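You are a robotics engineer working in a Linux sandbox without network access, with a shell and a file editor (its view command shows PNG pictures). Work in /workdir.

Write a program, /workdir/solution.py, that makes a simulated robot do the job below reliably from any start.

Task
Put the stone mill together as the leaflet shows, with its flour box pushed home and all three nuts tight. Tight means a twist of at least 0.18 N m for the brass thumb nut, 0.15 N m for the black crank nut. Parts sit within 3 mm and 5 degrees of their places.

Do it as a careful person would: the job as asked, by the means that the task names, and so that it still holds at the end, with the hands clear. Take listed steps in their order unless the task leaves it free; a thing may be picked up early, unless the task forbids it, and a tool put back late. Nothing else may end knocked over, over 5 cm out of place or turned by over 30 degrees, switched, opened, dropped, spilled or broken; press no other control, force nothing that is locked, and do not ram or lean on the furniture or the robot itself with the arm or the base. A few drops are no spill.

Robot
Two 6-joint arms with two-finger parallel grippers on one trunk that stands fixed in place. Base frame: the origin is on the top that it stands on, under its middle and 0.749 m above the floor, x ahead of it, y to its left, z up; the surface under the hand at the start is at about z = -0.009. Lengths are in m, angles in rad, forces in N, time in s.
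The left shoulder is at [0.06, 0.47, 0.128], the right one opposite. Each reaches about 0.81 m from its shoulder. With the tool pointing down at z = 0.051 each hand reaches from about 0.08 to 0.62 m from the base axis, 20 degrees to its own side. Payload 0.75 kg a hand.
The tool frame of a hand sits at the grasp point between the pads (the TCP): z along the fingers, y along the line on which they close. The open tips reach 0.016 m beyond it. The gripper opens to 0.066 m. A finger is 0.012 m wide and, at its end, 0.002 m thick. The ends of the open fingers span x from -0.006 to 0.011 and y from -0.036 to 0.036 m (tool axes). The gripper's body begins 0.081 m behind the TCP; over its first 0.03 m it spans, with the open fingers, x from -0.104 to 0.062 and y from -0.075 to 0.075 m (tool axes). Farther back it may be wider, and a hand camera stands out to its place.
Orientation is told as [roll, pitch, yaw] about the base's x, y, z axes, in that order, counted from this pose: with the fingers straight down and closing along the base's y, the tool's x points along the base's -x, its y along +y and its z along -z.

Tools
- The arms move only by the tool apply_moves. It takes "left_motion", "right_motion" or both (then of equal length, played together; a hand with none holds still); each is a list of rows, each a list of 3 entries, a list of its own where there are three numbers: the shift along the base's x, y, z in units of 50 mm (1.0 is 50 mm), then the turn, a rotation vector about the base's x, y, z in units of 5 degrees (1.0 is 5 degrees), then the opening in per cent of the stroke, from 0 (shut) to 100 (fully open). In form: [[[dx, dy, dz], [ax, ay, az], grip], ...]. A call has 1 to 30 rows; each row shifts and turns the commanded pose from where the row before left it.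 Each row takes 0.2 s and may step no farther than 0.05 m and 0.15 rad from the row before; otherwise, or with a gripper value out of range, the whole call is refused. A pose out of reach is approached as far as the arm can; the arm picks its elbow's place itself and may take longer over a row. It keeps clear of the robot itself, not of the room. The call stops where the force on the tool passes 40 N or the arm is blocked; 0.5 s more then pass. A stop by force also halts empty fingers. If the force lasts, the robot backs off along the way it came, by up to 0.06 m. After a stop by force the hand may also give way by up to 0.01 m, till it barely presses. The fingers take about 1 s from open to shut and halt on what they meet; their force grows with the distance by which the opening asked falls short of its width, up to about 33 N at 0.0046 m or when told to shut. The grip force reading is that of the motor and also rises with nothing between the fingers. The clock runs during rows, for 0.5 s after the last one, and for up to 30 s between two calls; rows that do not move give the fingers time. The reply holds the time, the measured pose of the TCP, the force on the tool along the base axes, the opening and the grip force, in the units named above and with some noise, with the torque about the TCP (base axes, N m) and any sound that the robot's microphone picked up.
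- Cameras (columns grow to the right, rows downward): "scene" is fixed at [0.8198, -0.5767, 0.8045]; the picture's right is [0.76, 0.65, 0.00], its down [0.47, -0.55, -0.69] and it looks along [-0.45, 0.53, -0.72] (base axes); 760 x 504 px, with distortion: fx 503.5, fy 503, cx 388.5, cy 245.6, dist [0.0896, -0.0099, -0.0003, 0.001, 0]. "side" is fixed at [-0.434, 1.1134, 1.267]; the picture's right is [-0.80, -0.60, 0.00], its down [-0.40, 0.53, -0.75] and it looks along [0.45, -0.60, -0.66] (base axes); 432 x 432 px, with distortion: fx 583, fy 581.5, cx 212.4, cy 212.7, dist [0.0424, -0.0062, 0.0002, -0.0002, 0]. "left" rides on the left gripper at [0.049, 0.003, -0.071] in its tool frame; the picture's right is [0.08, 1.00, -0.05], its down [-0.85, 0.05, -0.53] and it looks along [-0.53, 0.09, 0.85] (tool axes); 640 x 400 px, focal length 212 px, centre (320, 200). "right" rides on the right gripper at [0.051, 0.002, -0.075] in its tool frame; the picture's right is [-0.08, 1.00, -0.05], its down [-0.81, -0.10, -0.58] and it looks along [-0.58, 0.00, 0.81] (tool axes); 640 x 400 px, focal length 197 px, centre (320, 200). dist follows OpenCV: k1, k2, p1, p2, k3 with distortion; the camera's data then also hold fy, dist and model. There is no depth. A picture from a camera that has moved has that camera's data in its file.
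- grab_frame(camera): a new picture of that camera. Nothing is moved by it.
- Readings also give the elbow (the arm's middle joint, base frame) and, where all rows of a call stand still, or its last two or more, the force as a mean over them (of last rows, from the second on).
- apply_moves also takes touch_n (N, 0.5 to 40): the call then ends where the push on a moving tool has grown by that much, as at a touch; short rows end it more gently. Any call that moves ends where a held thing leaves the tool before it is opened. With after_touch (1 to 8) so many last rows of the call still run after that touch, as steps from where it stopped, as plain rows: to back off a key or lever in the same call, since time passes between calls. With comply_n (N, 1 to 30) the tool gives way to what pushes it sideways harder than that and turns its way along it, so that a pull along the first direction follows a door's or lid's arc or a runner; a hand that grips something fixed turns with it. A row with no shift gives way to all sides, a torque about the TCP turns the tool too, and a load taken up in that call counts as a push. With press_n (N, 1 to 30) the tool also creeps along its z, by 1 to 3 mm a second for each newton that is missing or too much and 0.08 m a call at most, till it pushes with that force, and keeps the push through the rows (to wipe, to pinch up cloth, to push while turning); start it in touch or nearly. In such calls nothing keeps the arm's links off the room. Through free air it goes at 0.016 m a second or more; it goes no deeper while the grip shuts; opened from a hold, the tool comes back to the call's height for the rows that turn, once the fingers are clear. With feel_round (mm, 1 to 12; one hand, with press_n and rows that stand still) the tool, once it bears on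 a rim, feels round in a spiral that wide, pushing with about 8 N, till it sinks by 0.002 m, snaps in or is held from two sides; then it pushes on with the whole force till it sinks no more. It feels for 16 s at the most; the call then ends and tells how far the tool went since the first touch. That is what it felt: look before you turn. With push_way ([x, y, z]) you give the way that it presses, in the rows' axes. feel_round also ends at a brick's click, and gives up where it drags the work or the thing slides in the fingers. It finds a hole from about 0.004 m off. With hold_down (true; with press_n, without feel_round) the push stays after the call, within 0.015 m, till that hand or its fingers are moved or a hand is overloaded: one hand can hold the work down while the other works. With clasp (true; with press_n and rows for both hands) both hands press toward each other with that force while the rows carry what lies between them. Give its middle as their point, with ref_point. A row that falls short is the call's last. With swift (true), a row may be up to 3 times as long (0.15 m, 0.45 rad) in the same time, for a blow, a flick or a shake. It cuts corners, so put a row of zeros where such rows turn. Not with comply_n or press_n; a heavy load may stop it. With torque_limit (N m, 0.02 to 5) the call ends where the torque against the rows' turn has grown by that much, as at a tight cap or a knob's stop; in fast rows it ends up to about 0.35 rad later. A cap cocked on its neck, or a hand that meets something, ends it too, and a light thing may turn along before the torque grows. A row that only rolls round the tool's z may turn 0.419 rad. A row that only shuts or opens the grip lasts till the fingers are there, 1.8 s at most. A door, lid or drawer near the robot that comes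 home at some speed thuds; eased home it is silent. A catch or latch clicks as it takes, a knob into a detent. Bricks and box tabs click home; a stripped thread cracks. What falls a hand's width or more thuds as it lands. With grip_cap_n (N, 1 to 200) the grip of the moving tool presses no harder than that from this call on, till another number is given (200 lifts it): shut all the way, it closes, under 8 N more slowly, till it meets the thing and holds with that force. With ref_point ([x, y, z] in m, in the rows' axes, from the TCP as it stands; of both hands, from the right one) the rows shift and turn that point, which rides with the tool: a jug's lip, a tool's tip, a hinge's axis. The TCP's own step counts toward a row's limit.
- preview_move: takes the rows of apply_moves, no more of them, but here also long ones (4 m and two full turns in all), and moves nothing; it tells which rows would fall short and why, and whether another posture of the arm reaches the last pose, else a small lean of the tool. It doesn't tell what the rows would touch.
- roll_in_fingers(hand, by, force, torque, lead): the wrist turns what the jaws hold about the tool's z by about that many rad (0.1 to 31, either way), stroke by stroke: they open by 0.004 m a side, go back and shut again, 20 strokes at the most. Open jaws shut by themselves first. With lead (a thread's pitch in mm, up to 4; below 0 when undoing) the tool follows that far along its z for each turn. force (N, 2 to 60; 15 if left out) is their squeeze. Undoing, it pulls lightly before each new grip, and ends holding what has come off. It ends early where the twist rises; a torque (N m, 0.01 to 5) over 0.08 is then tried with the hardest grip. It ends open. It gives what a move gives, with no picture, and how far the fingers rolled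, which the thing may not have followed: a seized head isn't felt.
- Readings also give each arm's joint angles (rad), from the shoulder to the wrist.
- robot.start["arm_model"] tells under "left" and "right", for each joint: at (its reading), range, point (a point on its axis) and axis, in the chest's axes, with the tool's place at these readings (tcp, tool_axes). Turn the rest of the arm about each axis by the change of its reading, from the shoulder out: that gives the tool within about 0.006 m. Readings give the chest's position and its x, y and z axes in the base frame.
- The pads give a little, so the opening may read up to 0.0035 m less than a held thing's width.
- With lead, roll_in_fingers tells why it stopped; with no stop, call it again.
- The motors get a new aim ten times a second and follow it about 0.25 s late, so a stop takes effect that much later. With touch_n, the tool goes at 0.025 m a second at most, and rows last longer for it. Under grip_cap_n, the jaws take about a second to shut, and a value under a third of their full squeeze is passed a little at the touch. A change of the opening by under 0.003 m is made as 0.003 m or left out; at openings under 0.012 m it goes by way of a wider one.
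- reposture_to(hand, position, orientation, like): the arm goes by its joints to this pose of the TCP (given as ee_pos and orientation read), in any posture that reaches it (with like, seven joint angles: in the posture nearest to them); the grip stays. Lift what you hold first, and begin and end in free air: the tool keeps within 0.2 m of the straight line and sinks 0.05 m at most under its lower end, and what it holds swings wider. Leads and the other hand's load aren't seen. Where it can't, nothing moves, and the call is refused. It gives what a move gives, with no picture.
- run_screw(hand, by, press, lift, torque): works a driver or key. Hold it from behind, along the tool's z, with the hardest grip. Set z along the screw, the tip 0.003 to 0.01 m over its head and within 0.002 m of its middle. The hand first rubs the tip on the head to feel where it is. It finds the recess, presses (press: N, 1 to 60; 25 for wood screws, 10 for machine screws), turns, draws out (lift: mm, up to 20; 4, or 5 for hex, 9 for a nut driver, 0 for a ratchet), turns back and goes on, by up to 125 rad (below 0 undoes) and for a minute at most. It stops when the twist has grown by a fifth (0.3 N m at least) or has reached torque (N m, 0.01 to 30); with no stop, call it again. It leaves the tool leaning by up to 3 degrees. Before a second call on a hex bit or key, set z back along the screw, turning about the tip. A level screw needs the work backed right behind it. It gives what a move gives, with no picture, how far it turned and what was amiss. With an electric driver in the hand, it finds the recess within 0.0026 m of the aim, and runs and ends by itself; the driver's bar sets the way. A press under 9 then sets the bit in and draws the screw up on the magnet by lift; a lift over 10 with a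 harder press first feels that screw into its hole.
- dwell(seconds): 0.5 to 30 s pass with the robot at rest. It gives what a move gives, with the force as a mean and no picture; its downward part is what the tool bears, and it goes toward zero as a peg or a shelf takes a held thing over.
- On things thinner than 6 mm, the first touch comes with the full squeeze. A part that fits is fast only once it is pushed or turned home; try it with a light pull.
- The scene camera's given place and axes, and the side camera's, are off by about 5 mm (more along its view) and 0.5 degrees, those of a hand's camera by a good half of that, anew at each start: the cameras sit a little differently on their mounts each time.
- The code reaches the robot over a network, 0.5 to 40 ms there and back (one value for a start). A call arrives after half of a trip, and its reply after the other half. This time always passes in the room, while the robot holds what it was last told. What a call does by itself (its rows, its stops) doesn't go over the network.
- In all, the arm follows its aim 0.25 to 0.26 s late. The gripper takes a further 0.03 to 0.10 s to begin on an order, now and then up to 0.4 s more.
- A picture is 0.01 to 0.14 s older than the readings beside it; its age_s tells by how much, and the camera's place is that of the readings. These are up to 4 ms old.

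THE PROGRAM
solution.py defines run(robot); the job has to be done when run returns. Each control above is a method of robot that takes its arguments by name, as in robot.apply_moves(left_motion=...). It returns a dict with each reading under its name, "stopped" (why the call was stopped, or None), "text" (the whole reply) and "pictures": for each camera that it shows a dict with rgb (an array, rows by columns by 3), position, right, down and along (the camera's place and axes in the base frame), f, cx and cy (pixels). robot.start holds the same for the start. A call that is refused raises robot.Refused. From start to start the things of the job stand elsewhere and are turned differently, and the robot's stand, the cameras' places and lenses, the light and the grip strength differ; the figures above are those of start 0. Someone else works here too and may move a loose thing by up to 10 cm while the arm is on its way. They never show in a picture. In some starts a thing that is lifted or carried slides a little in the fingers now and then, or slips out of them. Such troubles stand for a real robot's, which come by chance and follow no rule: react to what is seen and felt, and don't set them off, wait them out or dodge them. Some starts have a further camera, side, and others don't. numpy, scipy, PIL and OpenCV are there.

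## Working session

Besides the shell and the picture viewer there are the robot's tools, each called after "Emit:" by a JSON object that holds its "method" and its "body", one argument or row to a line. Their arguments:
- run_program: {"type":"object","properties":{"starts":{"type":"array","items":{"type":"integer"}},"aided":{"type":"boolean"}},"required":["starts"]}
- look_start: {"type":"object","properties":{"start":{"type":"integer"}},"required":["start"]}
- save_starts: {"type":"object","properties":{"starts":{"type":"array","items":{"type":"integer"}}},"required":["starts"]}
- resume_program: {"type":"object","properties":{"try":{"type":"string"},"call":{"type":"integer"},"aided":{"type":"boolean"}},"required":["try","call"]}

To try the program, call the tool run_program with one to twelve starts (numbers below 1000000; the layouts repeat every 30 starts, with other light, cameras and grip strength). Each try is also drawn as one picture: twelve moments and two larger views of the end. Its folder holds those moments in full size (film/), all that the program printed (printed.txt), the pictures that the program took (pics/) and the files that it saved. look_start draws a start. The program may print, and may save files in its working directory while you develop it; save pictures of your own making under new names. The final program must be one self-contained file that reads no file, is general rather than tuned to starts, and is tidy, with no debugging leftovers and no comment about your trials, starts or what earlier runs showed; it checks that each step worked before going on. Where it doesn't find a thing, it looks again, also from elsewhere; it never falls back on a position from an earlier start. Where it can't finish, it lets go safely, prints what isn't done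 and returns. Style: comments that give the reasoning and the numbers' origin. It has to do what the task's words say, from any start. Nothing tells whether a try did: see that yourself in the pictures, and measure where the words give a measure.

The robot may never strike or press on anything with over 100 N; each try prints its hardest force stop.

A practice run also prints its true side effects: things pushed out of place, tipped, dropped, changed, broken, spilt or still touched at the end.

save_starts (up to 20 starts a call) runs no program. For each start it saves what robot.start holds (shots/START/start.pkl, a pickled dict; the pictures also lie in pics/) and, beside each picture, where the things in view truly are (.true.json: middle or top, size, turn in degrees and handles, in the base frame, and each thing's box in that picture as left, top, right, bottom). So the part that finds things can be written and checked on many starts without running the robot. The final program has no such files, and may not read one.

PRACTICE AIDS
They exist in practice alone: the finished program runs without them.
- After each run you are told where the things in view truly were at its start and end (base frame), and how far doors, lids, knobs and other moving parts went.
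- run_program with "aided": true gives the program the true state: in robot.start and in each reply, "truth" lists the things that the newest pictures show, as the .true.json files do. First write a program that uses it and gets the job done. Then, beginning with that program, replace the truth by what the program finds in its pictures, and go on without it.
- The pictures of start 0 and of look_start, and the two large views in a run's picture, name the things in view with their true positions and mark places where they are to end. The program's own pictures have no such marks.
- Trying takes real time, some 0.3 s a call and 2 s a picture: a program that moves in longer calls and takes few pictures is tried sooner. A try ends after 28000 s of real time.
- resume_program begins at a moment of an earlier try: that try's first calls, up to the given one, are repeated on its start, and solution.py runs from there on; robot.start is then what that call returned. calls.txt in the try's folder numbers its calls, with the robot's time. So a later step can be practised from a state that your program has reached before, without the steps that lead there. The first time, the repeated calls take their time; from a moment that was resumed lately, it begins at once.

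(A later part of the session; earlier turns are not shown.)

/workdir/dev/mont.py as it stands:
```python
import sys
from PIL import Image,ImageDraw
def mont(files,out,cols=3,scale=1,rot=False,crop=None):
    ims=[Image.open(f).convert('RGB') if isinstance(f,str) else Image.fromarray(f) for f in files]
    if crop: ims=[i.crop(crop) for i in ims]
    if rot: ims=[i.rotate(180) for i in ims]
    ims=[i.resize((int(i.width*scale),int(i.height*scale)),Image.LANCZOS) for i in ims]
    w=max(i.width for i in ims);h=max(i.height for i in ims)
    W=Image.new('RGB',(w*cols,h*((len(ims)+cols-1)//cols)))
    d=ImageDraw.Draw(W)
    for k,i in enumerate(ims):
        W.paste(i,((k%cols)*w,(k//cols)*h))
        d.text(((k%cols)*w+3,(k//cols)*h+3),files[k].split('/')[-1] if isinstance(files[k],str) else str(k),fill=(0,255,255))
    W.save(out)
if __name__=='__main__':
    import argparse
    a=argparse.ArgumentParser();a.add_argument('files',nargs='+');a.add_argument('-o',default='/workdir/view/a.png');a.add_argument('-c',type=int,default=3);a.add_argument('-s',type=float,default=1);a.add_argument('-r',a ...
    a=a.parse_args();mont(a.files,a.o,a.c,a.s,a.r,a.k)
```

```bash
cd /workdir && cat src/g_survey.py
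```

```text
# ======================================================================================
# Finding the leaflet's stand and the loose parts
# ======================================================================================

CELL = 0.003
LAYERS = (0.005, 0.014, 0.026, 0.04, 0.056)  # heights that tell the parts' outlines apart


def spun(body, yaws):
    """Its poses when turned about the vertical through its middle."""
    return shift(*body.middle) @ turn(2, yaws) @ shift(*-body.middle) @ body.pose


def overlap(a, b):
    """Whether two bodies share more room than errors of measurement would explain."""
    apart = norm((a.middle - b.middle)[:2])
    return apart < 0.015 or apart < a.radius + b.radius and any(
        np.mean(one.distance(other.to_world(sparse_points(other.shape))) < 0.001) > 0.25
        for one, other in ((a, b), (b, a)))


def paper_map(view):
    """Where a picture shows white with fine print on it."""
    white = view.smooth.min(2)
    paper = cv2.morphologyEx(white, cv2.MORPH_CLOSE, np.ones((25, 25)))
    ink = cv2.morphologyEx(white, cv2.MORPH_BLACKHAT, np.ones((7, 7))) > 30
    return np.float32(ramp(paper / np.percentile(white, 99), 0.75, 0.92) * ramp(blur(ink, 7), 0.02, 0.15))


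def likely_places(layers, part):
    """Cells, best first, where the layers are full within a part and empty round it."""
    steps = np.arange(-(reach := int((part.radius + 0.014) / CELL)), reach + 1) * CELL
    z, x, y = np.meshgrid(LAYERS, steps, steps, indexing="ij")
    scores, grid = [], table_grid(CELL, 0)
    for yaw in np.arange(0, np.pi, 15 * DEG):
        gap = part.at(turn(2, yaw) @ part.pose).distance(np.stack([x, y, z], -1))
        inside, around = gap < 0.002, (gap > 0.006) & (gap < 0.014)
        kernels = np.float32(inside / inside.sum() - around / around.sum())
        scores.append(sum(cv2.filter2D(layer, -1, kernel) for layer, kernel in zip(layers, kernels)))
    return peaks(np.max(scores, 0) * (norm(grid) < 0.8), 13, 0.05)


def share_places(names, found):
    """From scored guesses, the best parts of these names, each at a place of its own."""
    places, scores, parts = [], np.zeros((len(names), len(found))), {}
    for score, part in sorted(found, key=lambda item: -item[0]):
        place = next((k for k, other in enumerate(places) if overlap(part, other)), len(places))
        places += [part] * (place == len(places))
        if score > 0.64 and parts.setdefault((part.name, place), part) is part:
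            scores[np.equal(names, part.name), place] = score
    chosen = [parts[names[row], place] for row, place
              in zip(*linear_sum_assignment(scores, maximize=True)) if scores[row, place]]
    return [part for part in chosen
            if not any(overlap(part, other) for other in chosen if other.radius > part.radius)]


def lacking(names, parts):
    seen = [part.name for part in parts]
    return sorted({name for name in names if names.count(name) > seen.count(name)})


class Surveyor(MillFinder):
    def fit_leaflet(self, views, poses, spreads):
        """The leaflet, if its sheet's edges suit the pictures near one of the poses."""
        def best(guesses):
            fits = [(fit_pose(views, [Body("sheet", SHEET, pose, scale)],
                              [0.02, 0.02, 0.001, 0, 0, 0.1], self.mill, spreads), scale)
                    for pose, scale in guesses]
            return max(fits, key=lambda found: found[0].support, default=(Fit(np.eye(4)), 1))

        fit, _ = best((pose, 1) for pose in poses)
        fit, scale = best((fit.pose, scale) for scale in np.arange(0.92, 1.1, 0.025))
        return [Body("leaflet", LEAFLET, fit.pose, scale)] * bool(len(poses) and fit.support > 0.55)

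    def leaflet_places(self, views):
        """Poses at which the pictures agree on a printed sheet of its size and lean."""
        grid, maps = table_grid(0.015, self.table), [paper_map(view) for view in views]
        rows, layers = apply(SHEET_FRAME, np.outer([30, 90, 150, 210, 270, 350], [0, 1, 0])) * MM, []
        for row in rows:
            points = (grid + row * UP).reshape(-1, 3)
            shown = np.array([view.shows(points) for view in views])
            paper = [view.sample(view.project(points), image) for view, image in zip(views, maps)]
            layers.append(((shown * paper).sum(0) / (shown.sum(0) + 1)).reshape(grid.shape[:2]))
        everywhere, poses, scores = shift(*grid.reshape(-1, 3).T), [], []
        for trials in (everywhere @ turn(2, yaw * DEG) for yaw in range(0, 360, 6)):
            facing = np.sum(trials[:, :2, 1] * (trials[:, :2, 3] - [0.3, 0]), 1) > 0
            trials, score = trials[facing], 0
            for (row, layer), x in itertools.product(zip(rows, layers), np.linspace(-0.27, 0.27, 7)):
                cells = (apply(trials, row + [x, 0, 0]) - grid[0, 0])[:, :2] / 0.015
                weight = 1 / 25 if abs(x) < 0.21 and row[2] < 0.265 else -0.5 / 17
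                score += weight * ndimage.map_coordinates(layer, cells.T, order=1)
            poses.append(trials[score > 0.15])
            scores.append(score[score > 0.15])
        poses, scores = np.concatenate(poses), np.concatenate(scores)
        ends, places = apply(poses, [[-0.2, 0, 0], [0.2, 0, 0]]), []
        while scores.any() and len(places) < 10:
            places.append(poses[scores.argmax()])
            scores[norm(ends - ends[scores.argmax()]).max(1) < 0.08] = 0
        return places

    def read_table(self, view):
        """For each pixel: how much it looks like each material (warm, black, green, speckled),
        and whether it shows the table's plane rather than something known."""
        u, v = np.meshgrid(*(np.arange(1.5, size, 4) for size in view.size))
        rays = view.rays(np.c_[u.ravel(), v.ravel()])
        points = view.eye + rays * (view.eye[2] - self.table) / np.maximum(-rays[:, 2:], 0.15)
        shown = (view.shows(points, self.things()) & (rays[:, 2] < -0.15)).reshape(u.shape)
        near = shown & (norm(points - [0.25, 0, 0]) < 0.5).reshape(u.shape)
        # Logarithms of brightness, of red over blue, and of green over both.
        tints = np.log(view.smooth + 20) @ np.float32([[1 / 3, 1, -0.5], [1 / 3, 0, 1], [1 / 3, -1, -0.5]])
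        coarse = tints[2::4, 2::4]
        usual = table = np.median(coarse[near] if near.sum() > 100 else coarse.reshape(-1, 3), 0)
        for spread in (24, 12, 8):  # the bare table's own look follows the light and soft shadows
            bare = shown * np.exp(-np.sum(((coarse - table) / [0.3, 0.08, 0.05]) ** 2, 2))
            table = usual + (blur(bare[..., None] * (coarse - usual), spread)
                             / (blur(bare, spread)[..., None] + 0.002))
        bright, warm, green = np.moveaxis(tints - cv2.resize(table, view.size), -1, 0)
        grain = np.sqrt(blur((bright - blur(bright, 2)) ** 2, 1.5))
        shown = cv2.resize(cv2.erode(np.float32(shown), None), view.size)
        materials = [ramp(warm, 0.12, 0.28), ramp(-bright, 0.35, 0.7) * ramp(np.hypot(warm, green), 0.2, 0.1),
                     ramp(green - warm / 2, 0.06, 0.16),
                     ramp(grain, 0.03, 0.07) * ramp(blur(bright, 2), -0.8, -0.5) * ramp(warm, 0.45, 0.3)]
        return np.float32(np.dstack([*materials, np.ones_like(shown)]) * shown[..., None])

    def carve(self, views):
        """For each material and layer, a map of where all pictures show that material."""
        grid = table_grid(CELL, self.table)
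        sums = np.zeros((len(LAYERS), *grid.shape[:2], 5), np.float32)
        for view in views:
            materials = self.read_table(view)
            weight = np.float32(np.minimum(0.3 / norm(grid - view.eye), 1) ** 2)[..., None]
            for layer, height in zip(sums, LAYERS):
                layer += weight * view.sample(view.project(grid + height * UP), materials)
        return np.moveaxis(sums[..., :4] / (sums[..., 4:] + 0.15), -1, 0) ** 2

    def match(self, part, views, reach):
        """Put the part where its edges suit the five nearest pictures; give how well."""
        probes = part.to_world(part.shape.corners[::5])
        views = sorted(views, key=lambda view: -self.sharpness(view, probes).sum()
                       + norm(view.eye - part.middle))[:5]
        looks = 1 if lean(part.pose) > 0.5 else 24 if part.name in STONES else LOOKS[part.name]
        for yaws in (range(0, 360 // looks, 15), [-8, -4, 0, 4, 8] if looks < 24 else [0]):
            score, part.pose = search(views, part, spun(part, np.radians(yaws)), reach, 0.003,
                                      self.things())[0]
        return 0 if any(overlap(part, other) for other in self.loose) else score

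    def identify(self, names, views, toppled=False):
        """Those of the named parts that the pictures show. Each is tried at its likeliest
        places, and whatever is still missing then at the next likeliest."""
        layers, grid, found, parts = self.carve(views), table_grid(CELL, self.table), [], []
        warmth = np.minimum(blur(np.sqrt(layers[0, 1]), 6) - 0.2, 0.2)
        for first, last in ((0, 4), (4, 16)):
            for name in lacking(names, parts):
                models = ways_to_lie(name, self.scale) if toppled else [laid_down(name, self.scale)]
                material, tries = layers[MATERIALS.get(name, 0)], 2 if LOOKS[name] > 2 else 1
                # The stones differ by 3 mm in height, and the runner is the warmer in colour.
                tint = {"bed": -0.3, "runner": 0.3}.get(name, 0)
                for model in models:
                    for index in likely_places(material, model)[first * tries:last * tries]:
                        part = model.at(shift(*grid[index]) @ model.pose)
                        found.append((self.match(part, views, 0.015) + tint * warmth[index], part))
            parts = share_places(names, found)
        return parts

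    def find(self, names, views=(), near=None):
        """Find the named parts, first near a place if one is given, with more and more pictures.
        The last round begins afresh, in case something was moved meanwhile."""
        points, views = table_grid(0.03, self.table + 0.01).reshape(-1, 3), list(views)
        points = points[(norm(points) < 0.73) & (points[:, 0] > -0.13)
                        & (np.min([body.distance(points) for body in self.things()], 0) > 0)]
        rounds = [(points, views, 2, 0.012), (points, views, 2.5, 0.004), (points, [], 4, 0.004)]
        if near is not None:
            rounds.insert(0, (points[np.argsort(norm(points - near))[:80]], views, 2.5, 0.06))
        self.unseen = TALLEST if "block" in names else 0.055
        for wanted, views, times, least in rounds:
            toppled = near is not None or not views
            self.survey(wanted, views, times, least)
            parts = self.identify(names, views, toppled)
            if len(parts) == len(names):
                self.loose, self.unseen = self.loose + parts, 0.0
                self.doubtful += [part for part in parts if toppled and part.name in TOPPLED]
                return parts
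        raise Stuck("this is nowhere to be seen: " + ", ".join(lacking(names, parts)))

    def sharpness(self, view, points):
        """How well a picture shows points: fully from 0.3 m, where a nut is 17 px wide."""
        return view.shows(points, self.things()) * np.minimum(0.3 / norm(points - view.eye), 1) ** 3

    def survey(self, points, views, times, least):
        """Add pictures till the points have each been seen well so many times, or till no
        picture is left that would add the least share of that."""
        need = np.full(len(points), float(times)) - sum(self.sharpness(view, points) for view in views)
        for arm in sorted(self.arms, key=lambda arm: norm(points.mean(0) - arm.shoulder)):
            swing, reach, height, tilt, yaw = combinations(
                np.arange(-1.2, 2.1, 0.3) * arm.mirror, (0.18, 0.3, 0.42, 0.54), (0.2, 0.26),
                (-0.2, 0.3), (-1.3, 0, 1.3))
            joints = arm.solve(shift(*arm.shoulder[:2], self.table) @ turn(2, swing)
                               @ shift(reach, 0, height) @ turn(1, np.pi - tilt) @ turn(2, yaw))
            joints = joints[slack(joints) > 0.05]
            joints = joints[self.room(arm, joints) > TRAVEL_ROOM]
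            trial, gains = View(self.robot.start["pictures"][arm.side]), []
            for tool in arm.forward(joints):
                trial.pose, trial.blockers = tool @ arm.mount, [arm.bodies()[0].at(tool)]
                gains.append(self.sharpness(trial, points))
            own = norm(points - arm.shoulder) < norm(points - self.other(arm).shoulder) + 0.15
            while gains and (gain := (own * np.minimum(need, gains).clip(0)).mean(1) / 2).max() > least:
                self.go_to_best(arm, joints, 0.1 * norm(joints - arm.joints) - gain / gain.max())
                views.append(self.look(arm))
                need -= self.sharpness(views[-1], points) + 0.02
            self.park(arm)
```

```bash
cd /workdir && grep -v "settle\|anchor\|    to " runs/029_start200/out.log | cut -c1-200 | sed -n '/===== box/,$p' | head -70; echo; grep -v "settle\|anchor\|    to " runs/029_start180/out.log | cut -c1-200 | sed -n '/===== bush/,$p' | head -30
```

```text
[0 0s] ===== box
[20 22s] LEAFLET [(array([-219.22,  116.71]), 51)] [([-0.209, 0.113], 51.0)]
[107 289s] MILL [222.68 159.27  -9.33] yaw 135.2 scale 0.9456 20 [0.95] [141]
[107 289s] LEAFLET [(array([-219.86,  119.9 ]), 51)] [([-0.209, 0.113], 51.0)]
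[153 368s] IDENT 34 14/14 block:3 box:4 bush:2 bed:2 runner:2 casing:2 hopper:3 pillar:3 pillar:2 bridge:2 thumb nut:2 thumb nut:2 crank:5 crank nut:2
[153 368s] STATE bearings cpu 116 ['306280']
[153 368s] REACH runner left cost 2.8 tilt 0 w 55 [306.   -30.    -9.33] -> [260.   420.    -9.33]
[156 404s]   spot runner sup 0.69 n 252 [-0.6  0.2  1.8  0.  -0.   2.6] z 1.8 
[158 406s]   spot runner sup 0.69 n 292 [-0.2 -0.1 -0.2 -0.  -0.   0.3] z 1.6 
[165 413s]   hold sup 0.74 n 314 [ 0.3 -0.2 -0.7  0.6 -0.   0. ] w 54.3
[168 418s]   hold sup 0.71 n 300 [-0.1  0.   2.4 -0.2  0.1 -2.6] w 54.1
[172 423s] REACH box right cost 3.4 tilt 30 w 12 [  44.42 -271.5    -9.33] -> [281.4  100.98  -2.24]
[178 437s]   spot box sup 0.79 n 477 [ 2.2  1.5 -0.6 -0.1  0.1 -0.2] z -0.6 
[180 439s]   spot box sup 0.82 n 495 [ 0.   0.3 -0.6 -0.1  0.1  0. ] z -1.2 
[186 444s]   hold sup 0.81 n 517 [ 4.5 -1.1  1.2  0.9  0.2 -0.2] w 11.4
[191 456s]   hold sup 0.85 n 519 [-0.1 -0.   0.3  0.  -0.1  0.1] w 11.4
[193 458s]   hold sup 0.84 n 452 [-2.6  0.4  4.2 -1.  -1.2  0.2] w 11.4
[199 466s]  SLIDE True [-134.9   -0.     7.1    0.1    0.1   -0. ]
[208 479s]    STOP apply_moves stopped in row 5 (right hand): the force on the tool passed its limit at 40 N (the readings are from after the stop); the commanded pose is now the measured one
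[213 487s]    STOP apply_moves stopped in row 4 (right hand): the force on the tool passed its limit at 40 N (the readings are from after the stop); the commanded pose is now the measured one
[216 490s]    STOP apply_moves stopped in row 4 (right hand): the force on the tool passed its limit at 40 N (the readings are from after the stop); the commanded pose is now the measured one
[219 495s]    STOP apply_moves stopped in row 11 (right hand): the force on the tool passed its limit at 40 N (the readings are from after the stop); the commanded pose is now the measured one
[222 499s]    STOP apply_moves stopped in row 6 (right hand): the force on the tool passed its limit at 40 N (the readings are from after the stop); the commanded pose is now the measured one
[225 502s]  SLIDE False [-115.4   -2.7   11.3   -0.3   -0.1   -0. ]
[227 504s] REACH box left cost 2.5 tilt 10 w 16 [301.93  84.16   1.39] -> [255.9  126.29  -2.24]
[236 522s]   spot box sup 0.76 n 633 [-2.3 -2.  -0.4 -0.2  0.1  0.1] z 10.3 
[239 524s]   spot box sup 0.73 n 616 [ 0.6 -0.6  0.5 -0.2  0.   0.3] z 10.9 
[244 528s]   hold sup 0.69 n 568 [-0.5 -0.1 -1.1  0.2 -0.7  0.1] w 15.9
[259 562s]    STOP apply_moves stopped in row 10 (left hand): the force on the tool passed its limit at 40 N (the readings are from after the stop); the commanded pose is now the measured one
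[262 565s]    STOP apply_moves stopped in row 6 (left hand): the force on the tool passed its limit at 40 N (the readings are from after the stop); the commanded pose is now the measured one
[266 571s]    STOP apply_moves stopped in row 5 (left hand): the force on the tool passed its limit at 40 N (the readings are from after the stop); the commanded pose is now the measured one
[269 574s]  SLIDE False [-43.9  -0.1  10.4   0.1   0.3  -0. ]
[280 590s]  SEEN box 2 0.57 [-52.4  -0.4  10.4   1.1   0.1   0.4] [([-21.4, -1.5, 9.9], -90, 1)]
[280 590s] REACH box right cost 3.3 tilt 25 w 16 [258.09 124.61   0.5 ] -> [255.9  126.29  -2.24]
[287 604s]   spot box sup 0.77 n 193 [-0.7  0.3 -2.1  0.   0.  -1.2] z 7.8 
[289 606s]   spot box sup 0.66 n 209 [ 0.8 -1.6 -0.3  0.   0.   0.8] z 7.5 
[294 610s]   hold sup 0.76 n 289 [ 0.2 -0.   0.2 -0.4  0.2 -0.5] w 15.9
[302 621s]    STOP apply_moves stopped in row 3 (right hand): the force on the tool passed its limit at 40 N (the readings are from after the stop); the commanded pose is now the measured one
[307 627s]  SLIDE False [-44.3  -1.2   7.3  -0.2  -0.   -0.1]
[319 643s]  SEEN box 2 0.55 [-51.8  -0.4   9.    0.5  -1.1   0.1] [([-21.4, -1.5, 10.9], -90, 0)]
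[319 643s] REACH box right cost 3.5 tilt -33 w 16 [257.69 125.03  -0.81] -> [255.9  126.29  -2.24]
[326 658s]   spot box sup 0.55 n 264 [-0.5  2.1 -0.4  0.   0.1  0.3] z 8.1 
[328 659s]   spot box sup 0.58 n 242 [-0.3 -1.4  0.9 -0.1 -0.1 -0.3] z 9.0 
[335 664s]   hold sup 0.56 n 140 [-0.9 -0.3 -0.1  0.4 -2.6  0.3] w 15.9
[345 679s]  SLIDE False [-44.3  -1.1   7.5  -0.   -0.2  -0.2]
[356 694s]  SEEN box 2 0.54 [-50.7  -0.5   9.3   0.9  -3.2   0.6] [([-21.4, -1.5, 9.9], -90, 0)]
[356 694s] REACH box left cost 3.9 tilt 36 w 16 [257.04 125.8   -0.5 ] -> [255.9  126.29  -2.24]
[363 708s]   spot box sup 0.70 n 170 [-2.2 -1.6 -2.1 -0.   0.   0.3] z 6.7 
[366 711s]   spot box sup 0.75 n 198 [ 0.9  0.1  0.3  0.   0.  -0.9] z 7.0 
[372 716s]   hold sup 0.67 n 195 [ 1.8  0.3 -1.4 -0.   2.2 -1.2] w 15.9
[377 725s]    STOP apply_moves stopped in row 5 (left hand): the force on the tool passed its limit at 40 N (the readings are from after the stop); the commanded pose is now the measured one
[382 730s]  SLIDE False [-43.2   0.2   7.4  -0.2  -0.2   0.5]
[393 748s]  SEEN box 2 0.55 [-51.3  -0.2   8.3  -0.2  -0.7  -1.1] [([-21.4, -1.5, 9.9], -90, 1)]
[393 748s] PRINT Stopped, since the box doesn't go home. Not done: box, bush, bed, spindle, runner, casing, hopper, pillar, pillar, bridge, thumb nut, thumb nut, crank, crank nut.
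[395 756s] cpu 142.77804192000002

[314 662s] ===== bush
[314 662s] REACH bush right cost 5.1 tilt -10 w 21 [ 441.   -203.     -9.46] -> [120.    35.    -9.46]
[320 680s]   spot bush sup 0.63 n 178 [ 1.5  1.2  0.3 -0.  -0.   0.5] z 0.3 
[322 682s]   spot bush sup 0.61 n 197 [-0.2 -0.2 -0.1 -0.  -0.  -1.9] z 0.1 
[330 689s]   hold sup 0.75 n 167 [-0.9  0.2  0.6 -0.  -0.1  0.1] w 19.2
[333 695s]   hold sup 0.76 n 167 [-0.1  0.   0.3 -0.   0.3  0.1] w 19.2
[337 701s] REACH bush left cost 3.9 tilt 0 w 21 [120.    35.    -9.46] -> [376.02  63.95  45.72]
[345 718s]   spot bush sup 0.67 n 150 [-0.7 -1.5  0.3 -0.   0.  -0.2] z 0.3 
[347 720s]   spot bush sup 0.60 n 164 [ 0.2  0.1 -0.3 -0.   0.   1.7] z 0.1 
[352 726s]    STOP apply_moves stopped in row 4 (left hand): the held thing left the tool; the commanded pose is now the measured one
[353 727s] PRINT At the bush: the bush slipped out of the fingers.
[373 753s] IDENT 5 1/1 bush:1^90
[383 780s] WAYUP bush [139.    19.     0.49] [ 0.77 -0.64  0.  ] [([0.136, 0.021, 0.001], 55.0, 90, [-0.012, 0.015])]
[383 780s] REACH bush left cost 6.1 tilt -70 w 21 [129.52  26.96   0.49] -> [376.02  63.95  45.72]
[388 794s]   spot bush sup 0.61 n 72 [ 1.  -0.8  0.6  0.   0.   3.6] z 10.5 
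[390 796s]   spot bush sup 0.58 n 86 [-0.1 -0.2  0.1  0.   0.   1.2] z 10.6 
[396 801s]   hold sup 0.57 n 82 [ 0.7  0.1 -0.7  0.   0.8  0.3] w 19.2
[400 811s]   hold sup 0.66 n 41 [ 2.   0.  -4.3 -0.  -2.7  0.1] w 19.2
[402 812s]   hold sup 0.67 n 62 [-1.8 -0.3  7.7  0.1 -7.2 -0.1] w 19.2
[407 820s]   hold sup 0.66 n 43 [ 0.6  0.  -0.6  0.   0.9 -0. ] w 19.2
[410 825s]   hold sup 0.82 n 35 [ 1.7  0.3 -7.1 -0.  10.   0.2] w 19.2
[413 834s]  EASE bush True 10 [  0.4  -0.9  61.    0.3  -0.3 -75.3] [([-2.9, 1.1, 65.4], 74, 8)]
[425 854s]  SEEN bush 2 0.44 [  0.4  -1.3  59.6   0.3   5.4 -75.4] [([-3.9, 0.2, 58.6], 76, 14)]
[425 854s] REACH bush left cost 3.6 tilt -10 w 21 [376.44  62.63  52.02] -> [376.02  63.95  45.72]
[431 863s]   spot bush None [0. 0. 0. 0. 0. 0.] z 61.5 [([0.372, 0.064, 0.066], 78.0, 14, [0.051, 0.081])]
[431 863s] PRINT At the bush: the bush isn't where it was.
[440 879s]  SEEN bush 2 0.52 [ -0.2   0.3  60.4   1.1  11.6 -75.7] [([-3.9, 0.2, 58.6], 76, 14)]
[440 879s] PRINT At the bush: the bush is stuck above its seat.
[440 879s] PRINT At the bush: the bush is stuck above its seat.
[440 879s] PRINT At the bush: the bush is stuck above its seat.
```

```bash
cd /workdir && grep -h "slipped\|STOP.*left the tool" runs/0[12]*/out.log | grep PRINT | sed 's/.*PRINT//' | sort | uniq -c; for f in runs/02[2-9]*/out.log; do if grep -q "PRINT.*slipped" $f; then echo $f $(grep -c "PRINT.*slipped" $f); fi; done; ls -d runs/02[2-9]* | wc -l
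```

```text
      6  At the box: the box slipped out of the fingers.
      1  At the box: the runner slipped out of the fingers.
      1  At the bridge: the bridge slipped out of the fingers.
      3  At the bush: the bush slipped out of the fingers.
      4  At the thumb nut: the thumb nut slipped out of the fingers.
runs/023_start122/out.log 2
runs/023_start123/out.log 3
runs/023_start128/out.log 2
runs/023_start132/out.log 1
runs/023_start137/out.log 1
runs/023_start140/out.log 1
runs/023_start144/out.log 1
runs/029_start180/out.log 1
runs/029_start182/out.log 2
runs/029_start203/out.log 1
55
```

```bash
cd /workdir && ls runs/029_start200/ov | tr '\n' ' '; grep "anchor" runs/029_start200/out.log | head -30; python dev/mont.py runs/029_start200/ov/*seen* -c 4 -s 380
```

```text
0156spot.jpg 0158spot.jpg 0165hold.jpg 0168hold.jpg 0178spot.jpg 0180spot.jpg 0186hold.jpg 0191hold.jpg 0193hold.jpg 0236spot.jpg 0239spot.jpg 0244hold.jpg 0276seen.jpg 0280seen.jpg 0287spot.jpg 0289spot.jpg 0294hold.jpg 0315seen.jpg 0319seen.jpg 0326spot.jpg 0328spot.jpg 0335hold.jpg 0353seen.jpg 0356seen.jpg 0363spot.jpg 0366spot.jpg 0372hold.jpg 0390seen.jpg 0393seen.jpg [191 456s]   anchor [-0.6 -1.3 -0.1  0.   0.   0.1]
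[193 458s]   anchor [ 0.2  1.  -0.2  0.   0.  -0.1]
[244 528s]   anchor None
[280 590s]   anchor [-0.1  0.5 -2.4  0.3  0.2 -0.1]
[280 590s]   anchor [ 0.3 -0.2 -0.5  0.2  0.1  0.1]
[294 610s]   anchor [ 0.  -0.1 -0.5  0.  -0.1  0. ]
[319 643s]   anchor [ 0.5 -0.3  2.4  0.2 -0.1  0.1]
[319 643s]   anchor [0.4 0.7 1.2 0.  0.1 0.2]
[335 664s]   anchor [-0.1 -0.1 -0.5 -0.1 -0.2 -0.1]
[356 694s]   anchor [ 0.1 -0.6  2.   0.3  0.   0. ]
[356 694s]   anchor [-0.1  0.   0.2  0.   0.1 -0.1]
[372 716s]   anchor [-0.3  0.2 -1.8  0.3 -0.2 -0.1]
[393 748s]   anchor [ 0.4  0.5  2.4 -0.4  0.1  0. ]
[393 748s]   anchor [ 1.2  0.2  0.  -0.2  0.4  0.2]bash: 13113 Killed                     python dev/mont.py runs/029_start200/ov/*seen* -c 4 -s 380
```

```bash
cd /workdir && cat src/f_mill.py src/c_vision.py
```

```text
# ======================================================================================
# Finding the mill's base, and calibrating both arms on it
# ======================================================================================

def table_grid(cell, height):
    """Points that cover everything within reach of the arms."""
    x, y = np.meshgrid(np.arange(-0.4, 0.85, cell), np.arange(-0.9, 0.9, cell), indexing="ij")
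    return np.stack([x, y, np.full_like(x, height)], -1)


def peaks(scores, apart, least):
    """Indices of local maxima, highest first."""
    found = np.argwhere((scores == ndimage.maximum_filter(scores, apart)) & (scores > least))
    return sorted(map(tuple, found), key=lambda index: -scores[index])


class Sighting:
    """A picture of the base with the arm's readings, and where the base seems to be in it."""

    def __init__(self, arm, view):
        self.arm, self.told, self.told_pose, self.view = arm, arm.told, arm.told_pose, view

    def measure(self, base, reach=0):
        tool = self.arm.corrected(self.told, self.told_pose, self.arm.errors)
        self.view.blockers[0].pose, self.view.pose = tool, tool @ self.arm.mount
        guess = sight_search(self.view, base, reach) if reach else base.pose
        fit = fit_pose([self.view], [base.at(guess)], [0.02] * 3 + [0.1] * 3,
                       spreads=(5, 3, 2, 1.3, 0.8))
        self.base, self.scale = fit.pose, base.scale
        self.good = fit.support > 0.46 and fit.count > 150
        # No set of offsets explains the arm to better than 0.3 mm and 2 mrad.
        spread = (np.linalg.inv(fit.information + np.eye(6))
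                  + np.diag([0.0003] * 3 + [0.002] * 3) ** 2)
        self.weights = self.good * np.linalg.cholesky(np.linalg.inv(spread)).T


class MillFinder(Bench):
    def fixed_views(self):
        blockers = [body for arm in self.arms for body in arm.bodies()] + self.fixtures
        return [View(self.robot.grab_frame(camera=name)["pictures"][name], blockers=blockers)
                for name in ("scene", "side") if name in self.robot.start["pictures"]]

    def find_base(self, views):
        """Try the base's edges on each large patch that is warmer in colour than the table."""
        grid = table_grid(0.005, 0.055)
        fits = []
        for view in views:
            colour = view.sample(view.project(grid))
            shown = view.shows(grid.reshape(-1, 3)).reshape(grid.shape[:2])
            warmth = (colour[..., 0] - colour[..., 2]) / (colour.sum(2) + 30)
            ahead = shown & (norm(grid[..., :2] - [0.3, 0]) < 0.35)
            if not ahead.any():
                continue
            warm = np.float32(shown & (warmth > np.median(warmth[ahead]) + 0.03))
            patches = cv2.GaussianBlur(warm, (0, 0), 7) - cv2.GaussianBlur(warm, (0, 0), 25)
            for index in peaks(patches, 15, 0.12)[:6]:
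                base = Body("base", BASE, shift(*grid[index][:2], self.table))
                poses = base.pose @ turn(2, np.arange(0, 360, 8) * DEG)
                for _, pose in search([view], base, poses, 0.05, 0.005)[:3]:
                    fits += [(fit_pose([view], [Body("base", BASE, pose, scale)],
                                       [0.02, 0.02, 0.001, 0, 0, 0.2]), scale)
                             for scale in (0.94, 0.99, 1.04)]
        fits = [(fit, scale) for fit, scale in fits if fit.count > 120 and fit.support > 0.38]
        fits.sort(key=lambda found: -found[0].support)
        return [Body("base", BASE, fit.pose, scale) for k, (fit, scale) in enumerate(fits)
                if all(norm(fit.pose[:3, 3] - other.pose[:3, 3]) > 0.05 for other, _ in fits[:k])]

    def calibrate(self, base):
        """Look at the base in many postures. That gives the joints' offsets, the cameras'
        seats, and the base's pose and size. Gives the pictures; None if it isn't the base."""
        self.mill, self.scale = [base], base.scale
        sightings, seats = [], {arm: arm.mount for arm in self.arms}
        for arm in sorted(self.arms, key=lambda arm: norm(arm.shoulder - base.middle)):
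            joints, distance = self.lookouts(arm, base.middle, (0.21, 0.26, 0.32),
                                             range(30, 90, 10), range(-180, 180, 30), 22)[:2]
            novelty, mounts = np.minimum(1, 2 - np.abs(joints[:, 5])), []
            for count in range(10):
                self.go_to_best(arm, joints, 5 * distance - novelty)
                novelty = np.minimum(novelty if count else 9,
                                     norm((joints - arm.joints) * [1, 1, 1, 1, 1, 0.4]))
                sightings.append(Sighting(arm, self.look(arm)))
                sightings[-1].measure(base, 50 if count < 3 else 20)
                mounts.append(arm.find_mount(sightings[-1].view.picture))
                seats[arm] = max(mounts, key=lambda found: found[0])[1]
                self.adjust(sightings, seats)
                if sum(not sighting.good for sighting in sightings[-count - 1:]) > 4:
                    self.park(arm)
                    return None
            self.park(arm)
        views = [sighting.view for sighting in sightings]
        for last in (False, True):
            for sighting in sightings:
                sighting.measure(base)
            self.adjust(sightings, seats)
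            placed = [view for view in views if self.anchor(view) is not None]
            if not last:
                self.find_front(placed)
        return placed

    def adjust(self, sightings, seats):
        """Least squares over all sightings so far; seats are the cameras' by the fingertips."""
        base = self.mill[0]
        start, scale = base.pose, base.scale
        # Expected sizes: of the base's error so far; then of Arm.errors and the seat's error.
        of_arm = [0.05] * 6 + [0.005] * 2 + [0.008, 0.003, 0.0015, 0.007, 0.007]
        sizes = np.r_[[0.015] * 3, 0.05, 0.04, (of_arm + [0.001] * 3 + [0.007] * 3) * 2]

        def unpack(shares):
            values = shares * sizes
            arms = {arm: (part[:13], nudged(seats[arm], part[13:]))
                    for arm, part in zip(self.arms, np.split(values[5:], 2))}
            return nudged(start, np.r_[values[:3], 0, 0, values[3]]), scale + values[4], arms

        def misses(shares):
            pose, size, arms = unpack(shares)
            rows = [shares]
            for sighting in sightings:
                errors, mount = arms[sighting.arm]
                tool = sighting.arm.corrected(sighting.told, sighting.told_pose, errors)
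                seen = inverse(tool @ mount) @ pose
                seen[:3, 3] *= sighting.scale / size
                miss = sighting.weights @ step_between(sighting.view.pose @ seen, sighting.base)
                rows.append(miss / (1 + miss @ miss / 20) ** 0.35)  # a false fit counts little
            return np.concatenate(rows)

        result = least_squares(misses, np.zeros(len(sizes)), ftol=1e-4, max_nfev=40)
        base.pose, base.scale, arms = unpack(result.x)
        self.scale, self.table = base.scale, base.pose[2, 3]
        for arm in self.arms:
            arm.errors, arm.mount = arms[arm]

    def anchor(self, view, others=()):
        """Correct a picture's camera by the mill in it; gives that correction, or None."""
        firm = [body for body in self.mill if body.name not in TURNING]
        fit = fit_pose([view], firm, [0.003] * 3 + [0.008] * 3, spreads=(4, 2.5, 1.5, 0.8),
                       others=[*others, *(body for body in self.things() if body not in firm)])
        if fit.support < 0.3 or fit.count < 60:
            return None
        correction = self.mill[0].pose @ inverse(fit.pose)
        view.pose = correction @ view.pose
        return correction

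    def find_front(self, views):
        """But for the opening for the flour box, the base looks much the same from both sides."""
        base, evidence = self.mill[0], 0.0
        for view, side in itertools.product(views, (-1, 1)):
            points = base.to_world(np.transpose(combinations([side * FRONT], [-41, 41],
                                                             range(12, 46, 3))))
            points = points[view.shows(points, [base])]
            if len(points):
                weight = match_edges(view, points, np.tile(UP, (len(points), 1)), 1.0)[1]
                evidence += side * np.sum(weight - 0.25)
        if evidence < 0:
            base.pose = base.pose @ shift(2 * BASE.middle[0] * self.scale * MM) @ turn(2, np.pi)


# ======================================================================================
# Pictures, and fitting a solid's edges to them
# ======================================================================================

def ramp(values, low, high):
    return np.clip((values - low) / (high - low), 0, 1)


def blur(image, spread):
    return cv2.GaussianBlur(np.float32(image), (0, 0), spread)


class View:
    """A picture with its camera; blockers are solids known to stand in the way."""

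    def __init__(self, picture, pose=None, blockers=()):
        self.picture = picture
        axes = np.c_[picture["right"], picture["down"], picture["along"]]
        told = make_pose(Rotation.from_matrix(axes).as_matrix(), picture["position"])
        self.pose = told if pose is None else pose
        self.focal = np.array([picture["f"], picture.get("fy", picture["f"])])
        self.centre = np.array([picture["cx"], picture["cy"]]) - 0.5  # to array indices
        self.lens = picture.get("dist", (0, 0))[:2]
        self.size = np.array(picture["rgb"].shape[1::-1])
        self.blockers = list(blockers)

    @property
    def eye(self):
        return self.pose[:3, 3]

    @property
    @functools.lru_cache(6)  # a few at a time: they are large
    def smooth(self):
        return blur(self.picture["rgb"], 0.6)

    def project(self, points):
        local = (points - self.eye) @ self.pose[:3, :3]
        flat = local[..., :2] / np.maximum(local[..., 2:], 1e-4)
        r2 = np.sum(flat ** 2, -1, keepdims=True).clip(0, 2)
        return flat * (1 + self.lens[0] * r2 + self.lens[1] * r2 ** 2) * self.focal + self.centre

    def rays(self, pixels):
        flat = bent = (pixels - self.centre) / self.focal
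        for _ in range(4):
            r2 = np.sum(flat ** 2, -1, keepdims=True)
            flat = bent / (1 + self.lens[0] * r2 + self.lens[1] * r2 ** 2)
        return unit(np.concatenate([flat, np.ones_like(flat[..., :1])], -1)) @ self.pose[:3, :3].T

    def sample(self, pixels, image=None):
        pixels = np.asarray(pixels, np.float32)
        image = self.smooth if image is None else image
        grid = pixels.reshape(len(pixels), -1, 2)
        values = cv2.remap(image, grid, None, cv2.INTER_LINEAR, borderMode=cv2.BORDER_REPLICATE)
        return values.reshape(pixels.shape[:-1] + image.shape[2:])

    def shows(self, points, others=()):
        pixels = self.project(points)
        shown = np.all((pixels > 3) & (pixels < self.size - 4), 1)
        for body in self.blockers + list(others):
            aside = norm(np.cross(unit(points - self.eye), body.middle - self.eye))
            near = shown & (aside < body.radius)
            if near.any():
                shown[near] = ~body.hides(self.eye, points[near])
        return shown

    def edges(self, body, others=(), gap=2.0):
        """Points and directions (base frame) of the body's visible edges, some pixels apart."""
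        shape = body.shape
        sight = body.to_shape(self.eye) - shape.points
        rim = np.sum(shape.face_a * sight, 1) * np.sum(shape.face_b * sight, 1) < 0
        points = body.to_world(shape.points[shape.crease | rim])
        along = shape.tangents[shape.crease | rim] @ body.pose[:3, :3].T * body.scale * MM
        length = norm(self.project(points + along) - self.project(points)).clip(0, gap)
        keep = np.diff(np.floor(np.cumsum(length) / gap), prepend=0) > 0
        keep[keep] = self.shows(points[keep], [body, *others])
        return points[keep], unit(along[keep])

    def gradients(self):
        """The strength and the direction of the edge at each pixel, both from 0 to 255."""
        gx, gy = (cv2.Sobel(self.smooth, cv2.CV_32F, i, 1 - i, scale=1 / 8) for i in (1, 0))
        xx, xy, yy, light = (cv2.transform(colours, np.ones((1, 3)))
                             for colours in (gx * gx, gx * gy, gy * gy, self.smooth))
        return (np.uint8(255 * edge_strength(np.sqrt(xx + yy), light / 3)),
                np.uint8(cv2.phase(xx - yy, 2 * xy) * 255 / (2 * np.pi)))

    @property
    @functools.lru_cache(8)
    def edge_maps(self):
        """How clear an edge of each of 12 directions lies within 2 px of each pixel."""
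        strength, direction = self.gradients
        shares = np.cos(2 * np.pi * (np.arange(0.5, 256) / 255 - np.arange(12)[:, None] / 12))
        maps = (cv2.multiply(strength, cv2.LUT(direction, share), scale=1 / 255)
                for share in np.uint8(255 * shares.clip(0) ** 4))
        return np.array([cv2.blur(cv2.dilate(edges, None), (3, 3)) for edges in maps])

    def edge_cells(self, points, along):
        """The nearest pixel and the direction's number for points on edges."""
        pixels = self.project(points)
        du, dv = np.moveaxis(self.project(points + 1e-4 * along) - pixels, -1, 0)
        return np.round(pixels).astype(int), np.round(np.arctan2(du, -dv) * 12 / np.pi).astype(int) % 12

    def move_scores(self, points, along, moves):
        """The mean edge map under the points, for each of many small moves of them."""
        pixels, bins = self.edge_cells(apply(moves, points), along @ inverse(moves)[:, :3, :3])
        u, v = np.moveaxis(pixels.clip(0, self.size - 1), -1, 0)
        return self.edge_maps[bins, v, u].sum(-1) / (255 * max(len(points), 1))

    def shift_scores(self, points, along, reach):
        """The mean edge map under the points, for every shift of the picture up to reach."""
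        pixels, bins = self.edge_cells(points, along)
        scores = np.zeros((2 * reach + 1,) * 2, np.float32)
        for (u, v), k in zip(pixels - reach, bins):
            patch = self.edge_maps[k][max(v, 0):v + 2 * reach + 1, max(u, 0):u + 2 * reach + 1]
            scores[max(-v, 0):, max(-u, 0):][:patch.shape[0], :patch.shape[1]] += patch
        return scores / (255 * max(len(points), 1))

    def contrast(self, points, along, reach):
        """The change of colour across edges, every half pixel out to reach on both sides."""
        pixels = self.project(points)
        lengthwise = unit(self.project(points + 1e-4 * along) - pixels)
        across = lengthwise[:, ::-1] * [1, -1]
        offsets = np.arange(-2 * reach - 2, 2 * reach + 3) / 2
        line = pixels[:, None] + offsets[:, None] * across[:, None]
        colour = sum(self.sample(line + k * lengthwise[:, None]) for k in (-1, 0, 1)) / 3
        change = norm(colour[:, 2:] - colour[:, :-2])
        return offsets[1:-1], across, change, colour[:, 1:-1].mean(2)


def edge_strength(change, brightness):
    """0 to 1; a step of about 5 % of the local brightness a pixel counts half."""
    return change ** 2 / (change ** 2 + (3 + 0.06 * brightness) ** 2)


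def match_edges(view, points, along, spread):
    """For each edge point: pixels to the likeliest edge in the picture, its weight, and how
    that distance changes as the point moves."""
    offsets, across, change, brightness = view.contrast(points, along, int(2.5 * spread) + 4)
    before, here, after = change[:, 6:-8], change[:, 7:-7], change[:, 8:-6]
    # Sharpened pictures ring beside a strong edge; such side peaks aren't edges.
    strongest = ndimage.maximum_filter1d(change, 9, axis=1)[:, 7:-7]
    peak = (here >= before) & (here > after) & (here > 0.45 * strongest)
    place = offsets[7:-7] + 0.25 * (before - after) / np.minimum(before + after - 2 * here, -1e-6)
    # A true edge has a calm side; a stone's speckles have none.
    unrest = ndimage.uniform_filter1d(change, 7, axis=1)
    clear = (here - 1.2 * np.minimum(unrest[:, :-14], unrest[:, 14:])).clip(0)
    weight = peak * edge_strength(clear, brightness[:, 7:-7]) * np.exp(-0.5 * (place / spread) ** 2)
    best = np.arange(len(points)), weight.argmax(1)
    pixels = view.project(points)
    slope = np.stack([np.sum((view.project(points + 1e-5 * axis) - pixels) * across, 1) / 1e-5
                      for axis in np.eye(3)], 1)
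    return np.where(weight[best] > 0, place[best], 0), weight[best], slope


class Fit:
    """A fitted pose, the share of the edges that the pictures bear out, and the pictures'
    information (inverse covariance) on a step of that pose."""

    def __init__(self, pose, support=0.0, count=0, information=np.zeros((6, 6))):
        self.pose, self.support, self.count, self.information = pose, support, count, information


def fit_pose(views, bodies, leeway, others=(), spreads=(3, 2, 1.3, 0.8), prior=None, pivot=None):
    """Move bodies (as one) till their edges lie on the pictures'. leeway is the standard
    deviation of three shifts, and of three turns about the pivot, from the first one's prior."""
    start = pose = bodies[0].pose
    prior = start if prior is None else prior
    freedoms = np.eye(6)
    if pivot is not None:
        freedoms[:3, 3:] = np.cross(prior[:3, 3] - pivot, np.eye(3)).T
    stiffness = freedoms.T @ np.diag(1 / np.maximum(leeway, 1e-6) ** 2) @ freedoms
    for k, spread in enumerate(spreads):
        if k in (0, len(spreads) - 2):  # what is visible changes little on the way
            moved = [body.at(pose @ inverse(start) @ body.pose) for body in bodies]
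            seen = []
            for view in views:
                found = [view.edges(body, [*others, *(b for b in moved if b is not body)])
                         for body in moved]
                points, along = (np.vstack(part) for part in zip(*found))
                if len(points):
                    seen.append((view, apply(inverse(pose), points), along @ pose[:3, :3]))
            if sum(len(points) for _, points, _ in seen) < 6:
                return Fit(start)
        for _ in range(3):
            rows = []
            for view, points, along in seen:
                arm = points @ pose[:3, :3].T
                miss, weight, slope = match_edges(view, arm + pose[:3, 3],
                                                  along @ pose[:3, :3].T, spread)
                rows.append(np.c_[miss, weight, slope, np.cross(arm, slope)])
            rows = np.vstack(rows)
            # Neighbouring points err together, so each counts as being good to 1.5 px only.
            weighted = rows[:, 2:] * rows[:, 1:2] / max(spread, 1.5) ** 2
            information = weighted.T @ rows[:, 2:]
            pull = weighted.T @ rows[:, 0] + stiffness @ step_between(pose, prior)
            pose = nudged(pose, np.linalg.solve(information + stiffness, pull))
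    return Fit(pose, rows[:, 1].mean(), len(rows), information)


def search(views, body, poses, reach, slop=0.0, others=()):
    """Slide the body from each pose over the table by up to reach. Gives (score, pose) for the
    best place of each, best first. Each picture may be off by slop, in m at the body."""
    steps = np.linspace(-reach, reach, 2 * int(reach / 0.001) + 1)
    moves = np.transpose(combinations(steps, steps, [0]))
    results = []
    for pose in poses:
        total, weights = np.zeros(len(moves)), 2.0  # a few points alone must not win
        for view in views:
            points, along = view.edges(body.at(pose), others, gap=3.5)
            if len(points) > 5:
                middle = points.mean(0)
                pixels = np.round(view.project(middle + moves) - view.project(middle)).astype(int)
                play = int(slop * view.focal[0] / norm(middle - view.eye))
                span = min(np.abs(pixels).max() + play, 90)
                scores = ndimage.maximum_filter(view.shift_scores(points, along, span), 2 * play + 1)
                column, row = (pixels + span).clip(0, 2 * span).T
                total += np.sqrt(len(points)) * scores[row, column]
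                weights += np.sqrt(len(points))
        results.append((total.max() / weights, shift(*moves[total.argmax()]) @ pose))
    return sorted(results, key=lambda result: -result[0])


def sight_search(view, body, reach):
    """The body's pose that suits a picture whose camera may be turned by some degrees."""
    def swung(pose, step):
        return nudged(shift(*view.eye), step) @ shift(*-view.eye) @ pose

    best, sight = (0.0, body.pose), body.middle - view.eye
    for roll, zoom in itertools.product(np.arange(-6, 7, 2) * DEG, (-0.06, -0.02, 0.02, 0.06)):
        pose = swung(body.pose, np.r_[zoom * sight, roll * unit(sight)])
        for span in (reach, 8):
            points, along = view.edges(body.at(pose), gap=5)
            if len(points) < 20:
                break
            _, score, _, peak = cv2.minMaxLoc(view.shift_scores(points, along, span))
            seen = view.rays(view.project(points.mean(0)) + peak - span)
            pose = swung(pose, np.r_[0, 0, 0, np.cross(unit(points.mean(0) - view.eye), seen)])
        else:
            best = max(best, (score, pose), key=lambda result: result[0])
    return best[1]
```

```bash
cd /workdir && cat dev/mont.py; python dev/mont.py runs/029_start200/ov/*seen* -c 4 -s 0.8
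```

```text
import sys
from PIL import Image,ImageDraw
def mont(files,out,cols=3,scale=1,rot=False,crop=None):
    ims=[Image.open(f).convert('RGB') if isinstance(f,str) else Image.fromarray(f) for f in files]
    if crop: ims=[i.crop(crop) for i in ims]
    if rot: ims=[i.rotate(180) for i in ims]
    ims=[i.resize((int(i.width*scale),int(i.height*scale)),Image.LANCZOS) for i in ims]
    w=max(i.width for i in ims);h=max(i.height for i in ims)
    W=Image.new('RGB',(w*cols,h*((len(ims)+cols-1)//cols)))
    d=ImageDraw.Draw(W)
    for k,i in enumerate(ims):
        W.paste(i,((k%cols)*w,(k//cols)*h))
        d.text(((k%cols)*w+3,(k//cols)*h+3),files[k].split('/')[-1] if isinstance(files[k],str) else str(k),fill=(0,255,255))
    W.save(out)
if __name__=='__main__':
    import argparse
    a=argparse.ArgumentParser();a.add_argument('files',nargs='+');a.add_argument('-o',default='/workdir/view/a.png');a.add_argument('-c',type=int,default=3);a.add_argument('-s',type=float,default=1);a.add_argument('-r',action='store_true');a.add_argument('-k',type=int,nargs=4)
    a=a.parse_args();mont(a.files,a.o,a.c,a.s,a.r,a.k)
```

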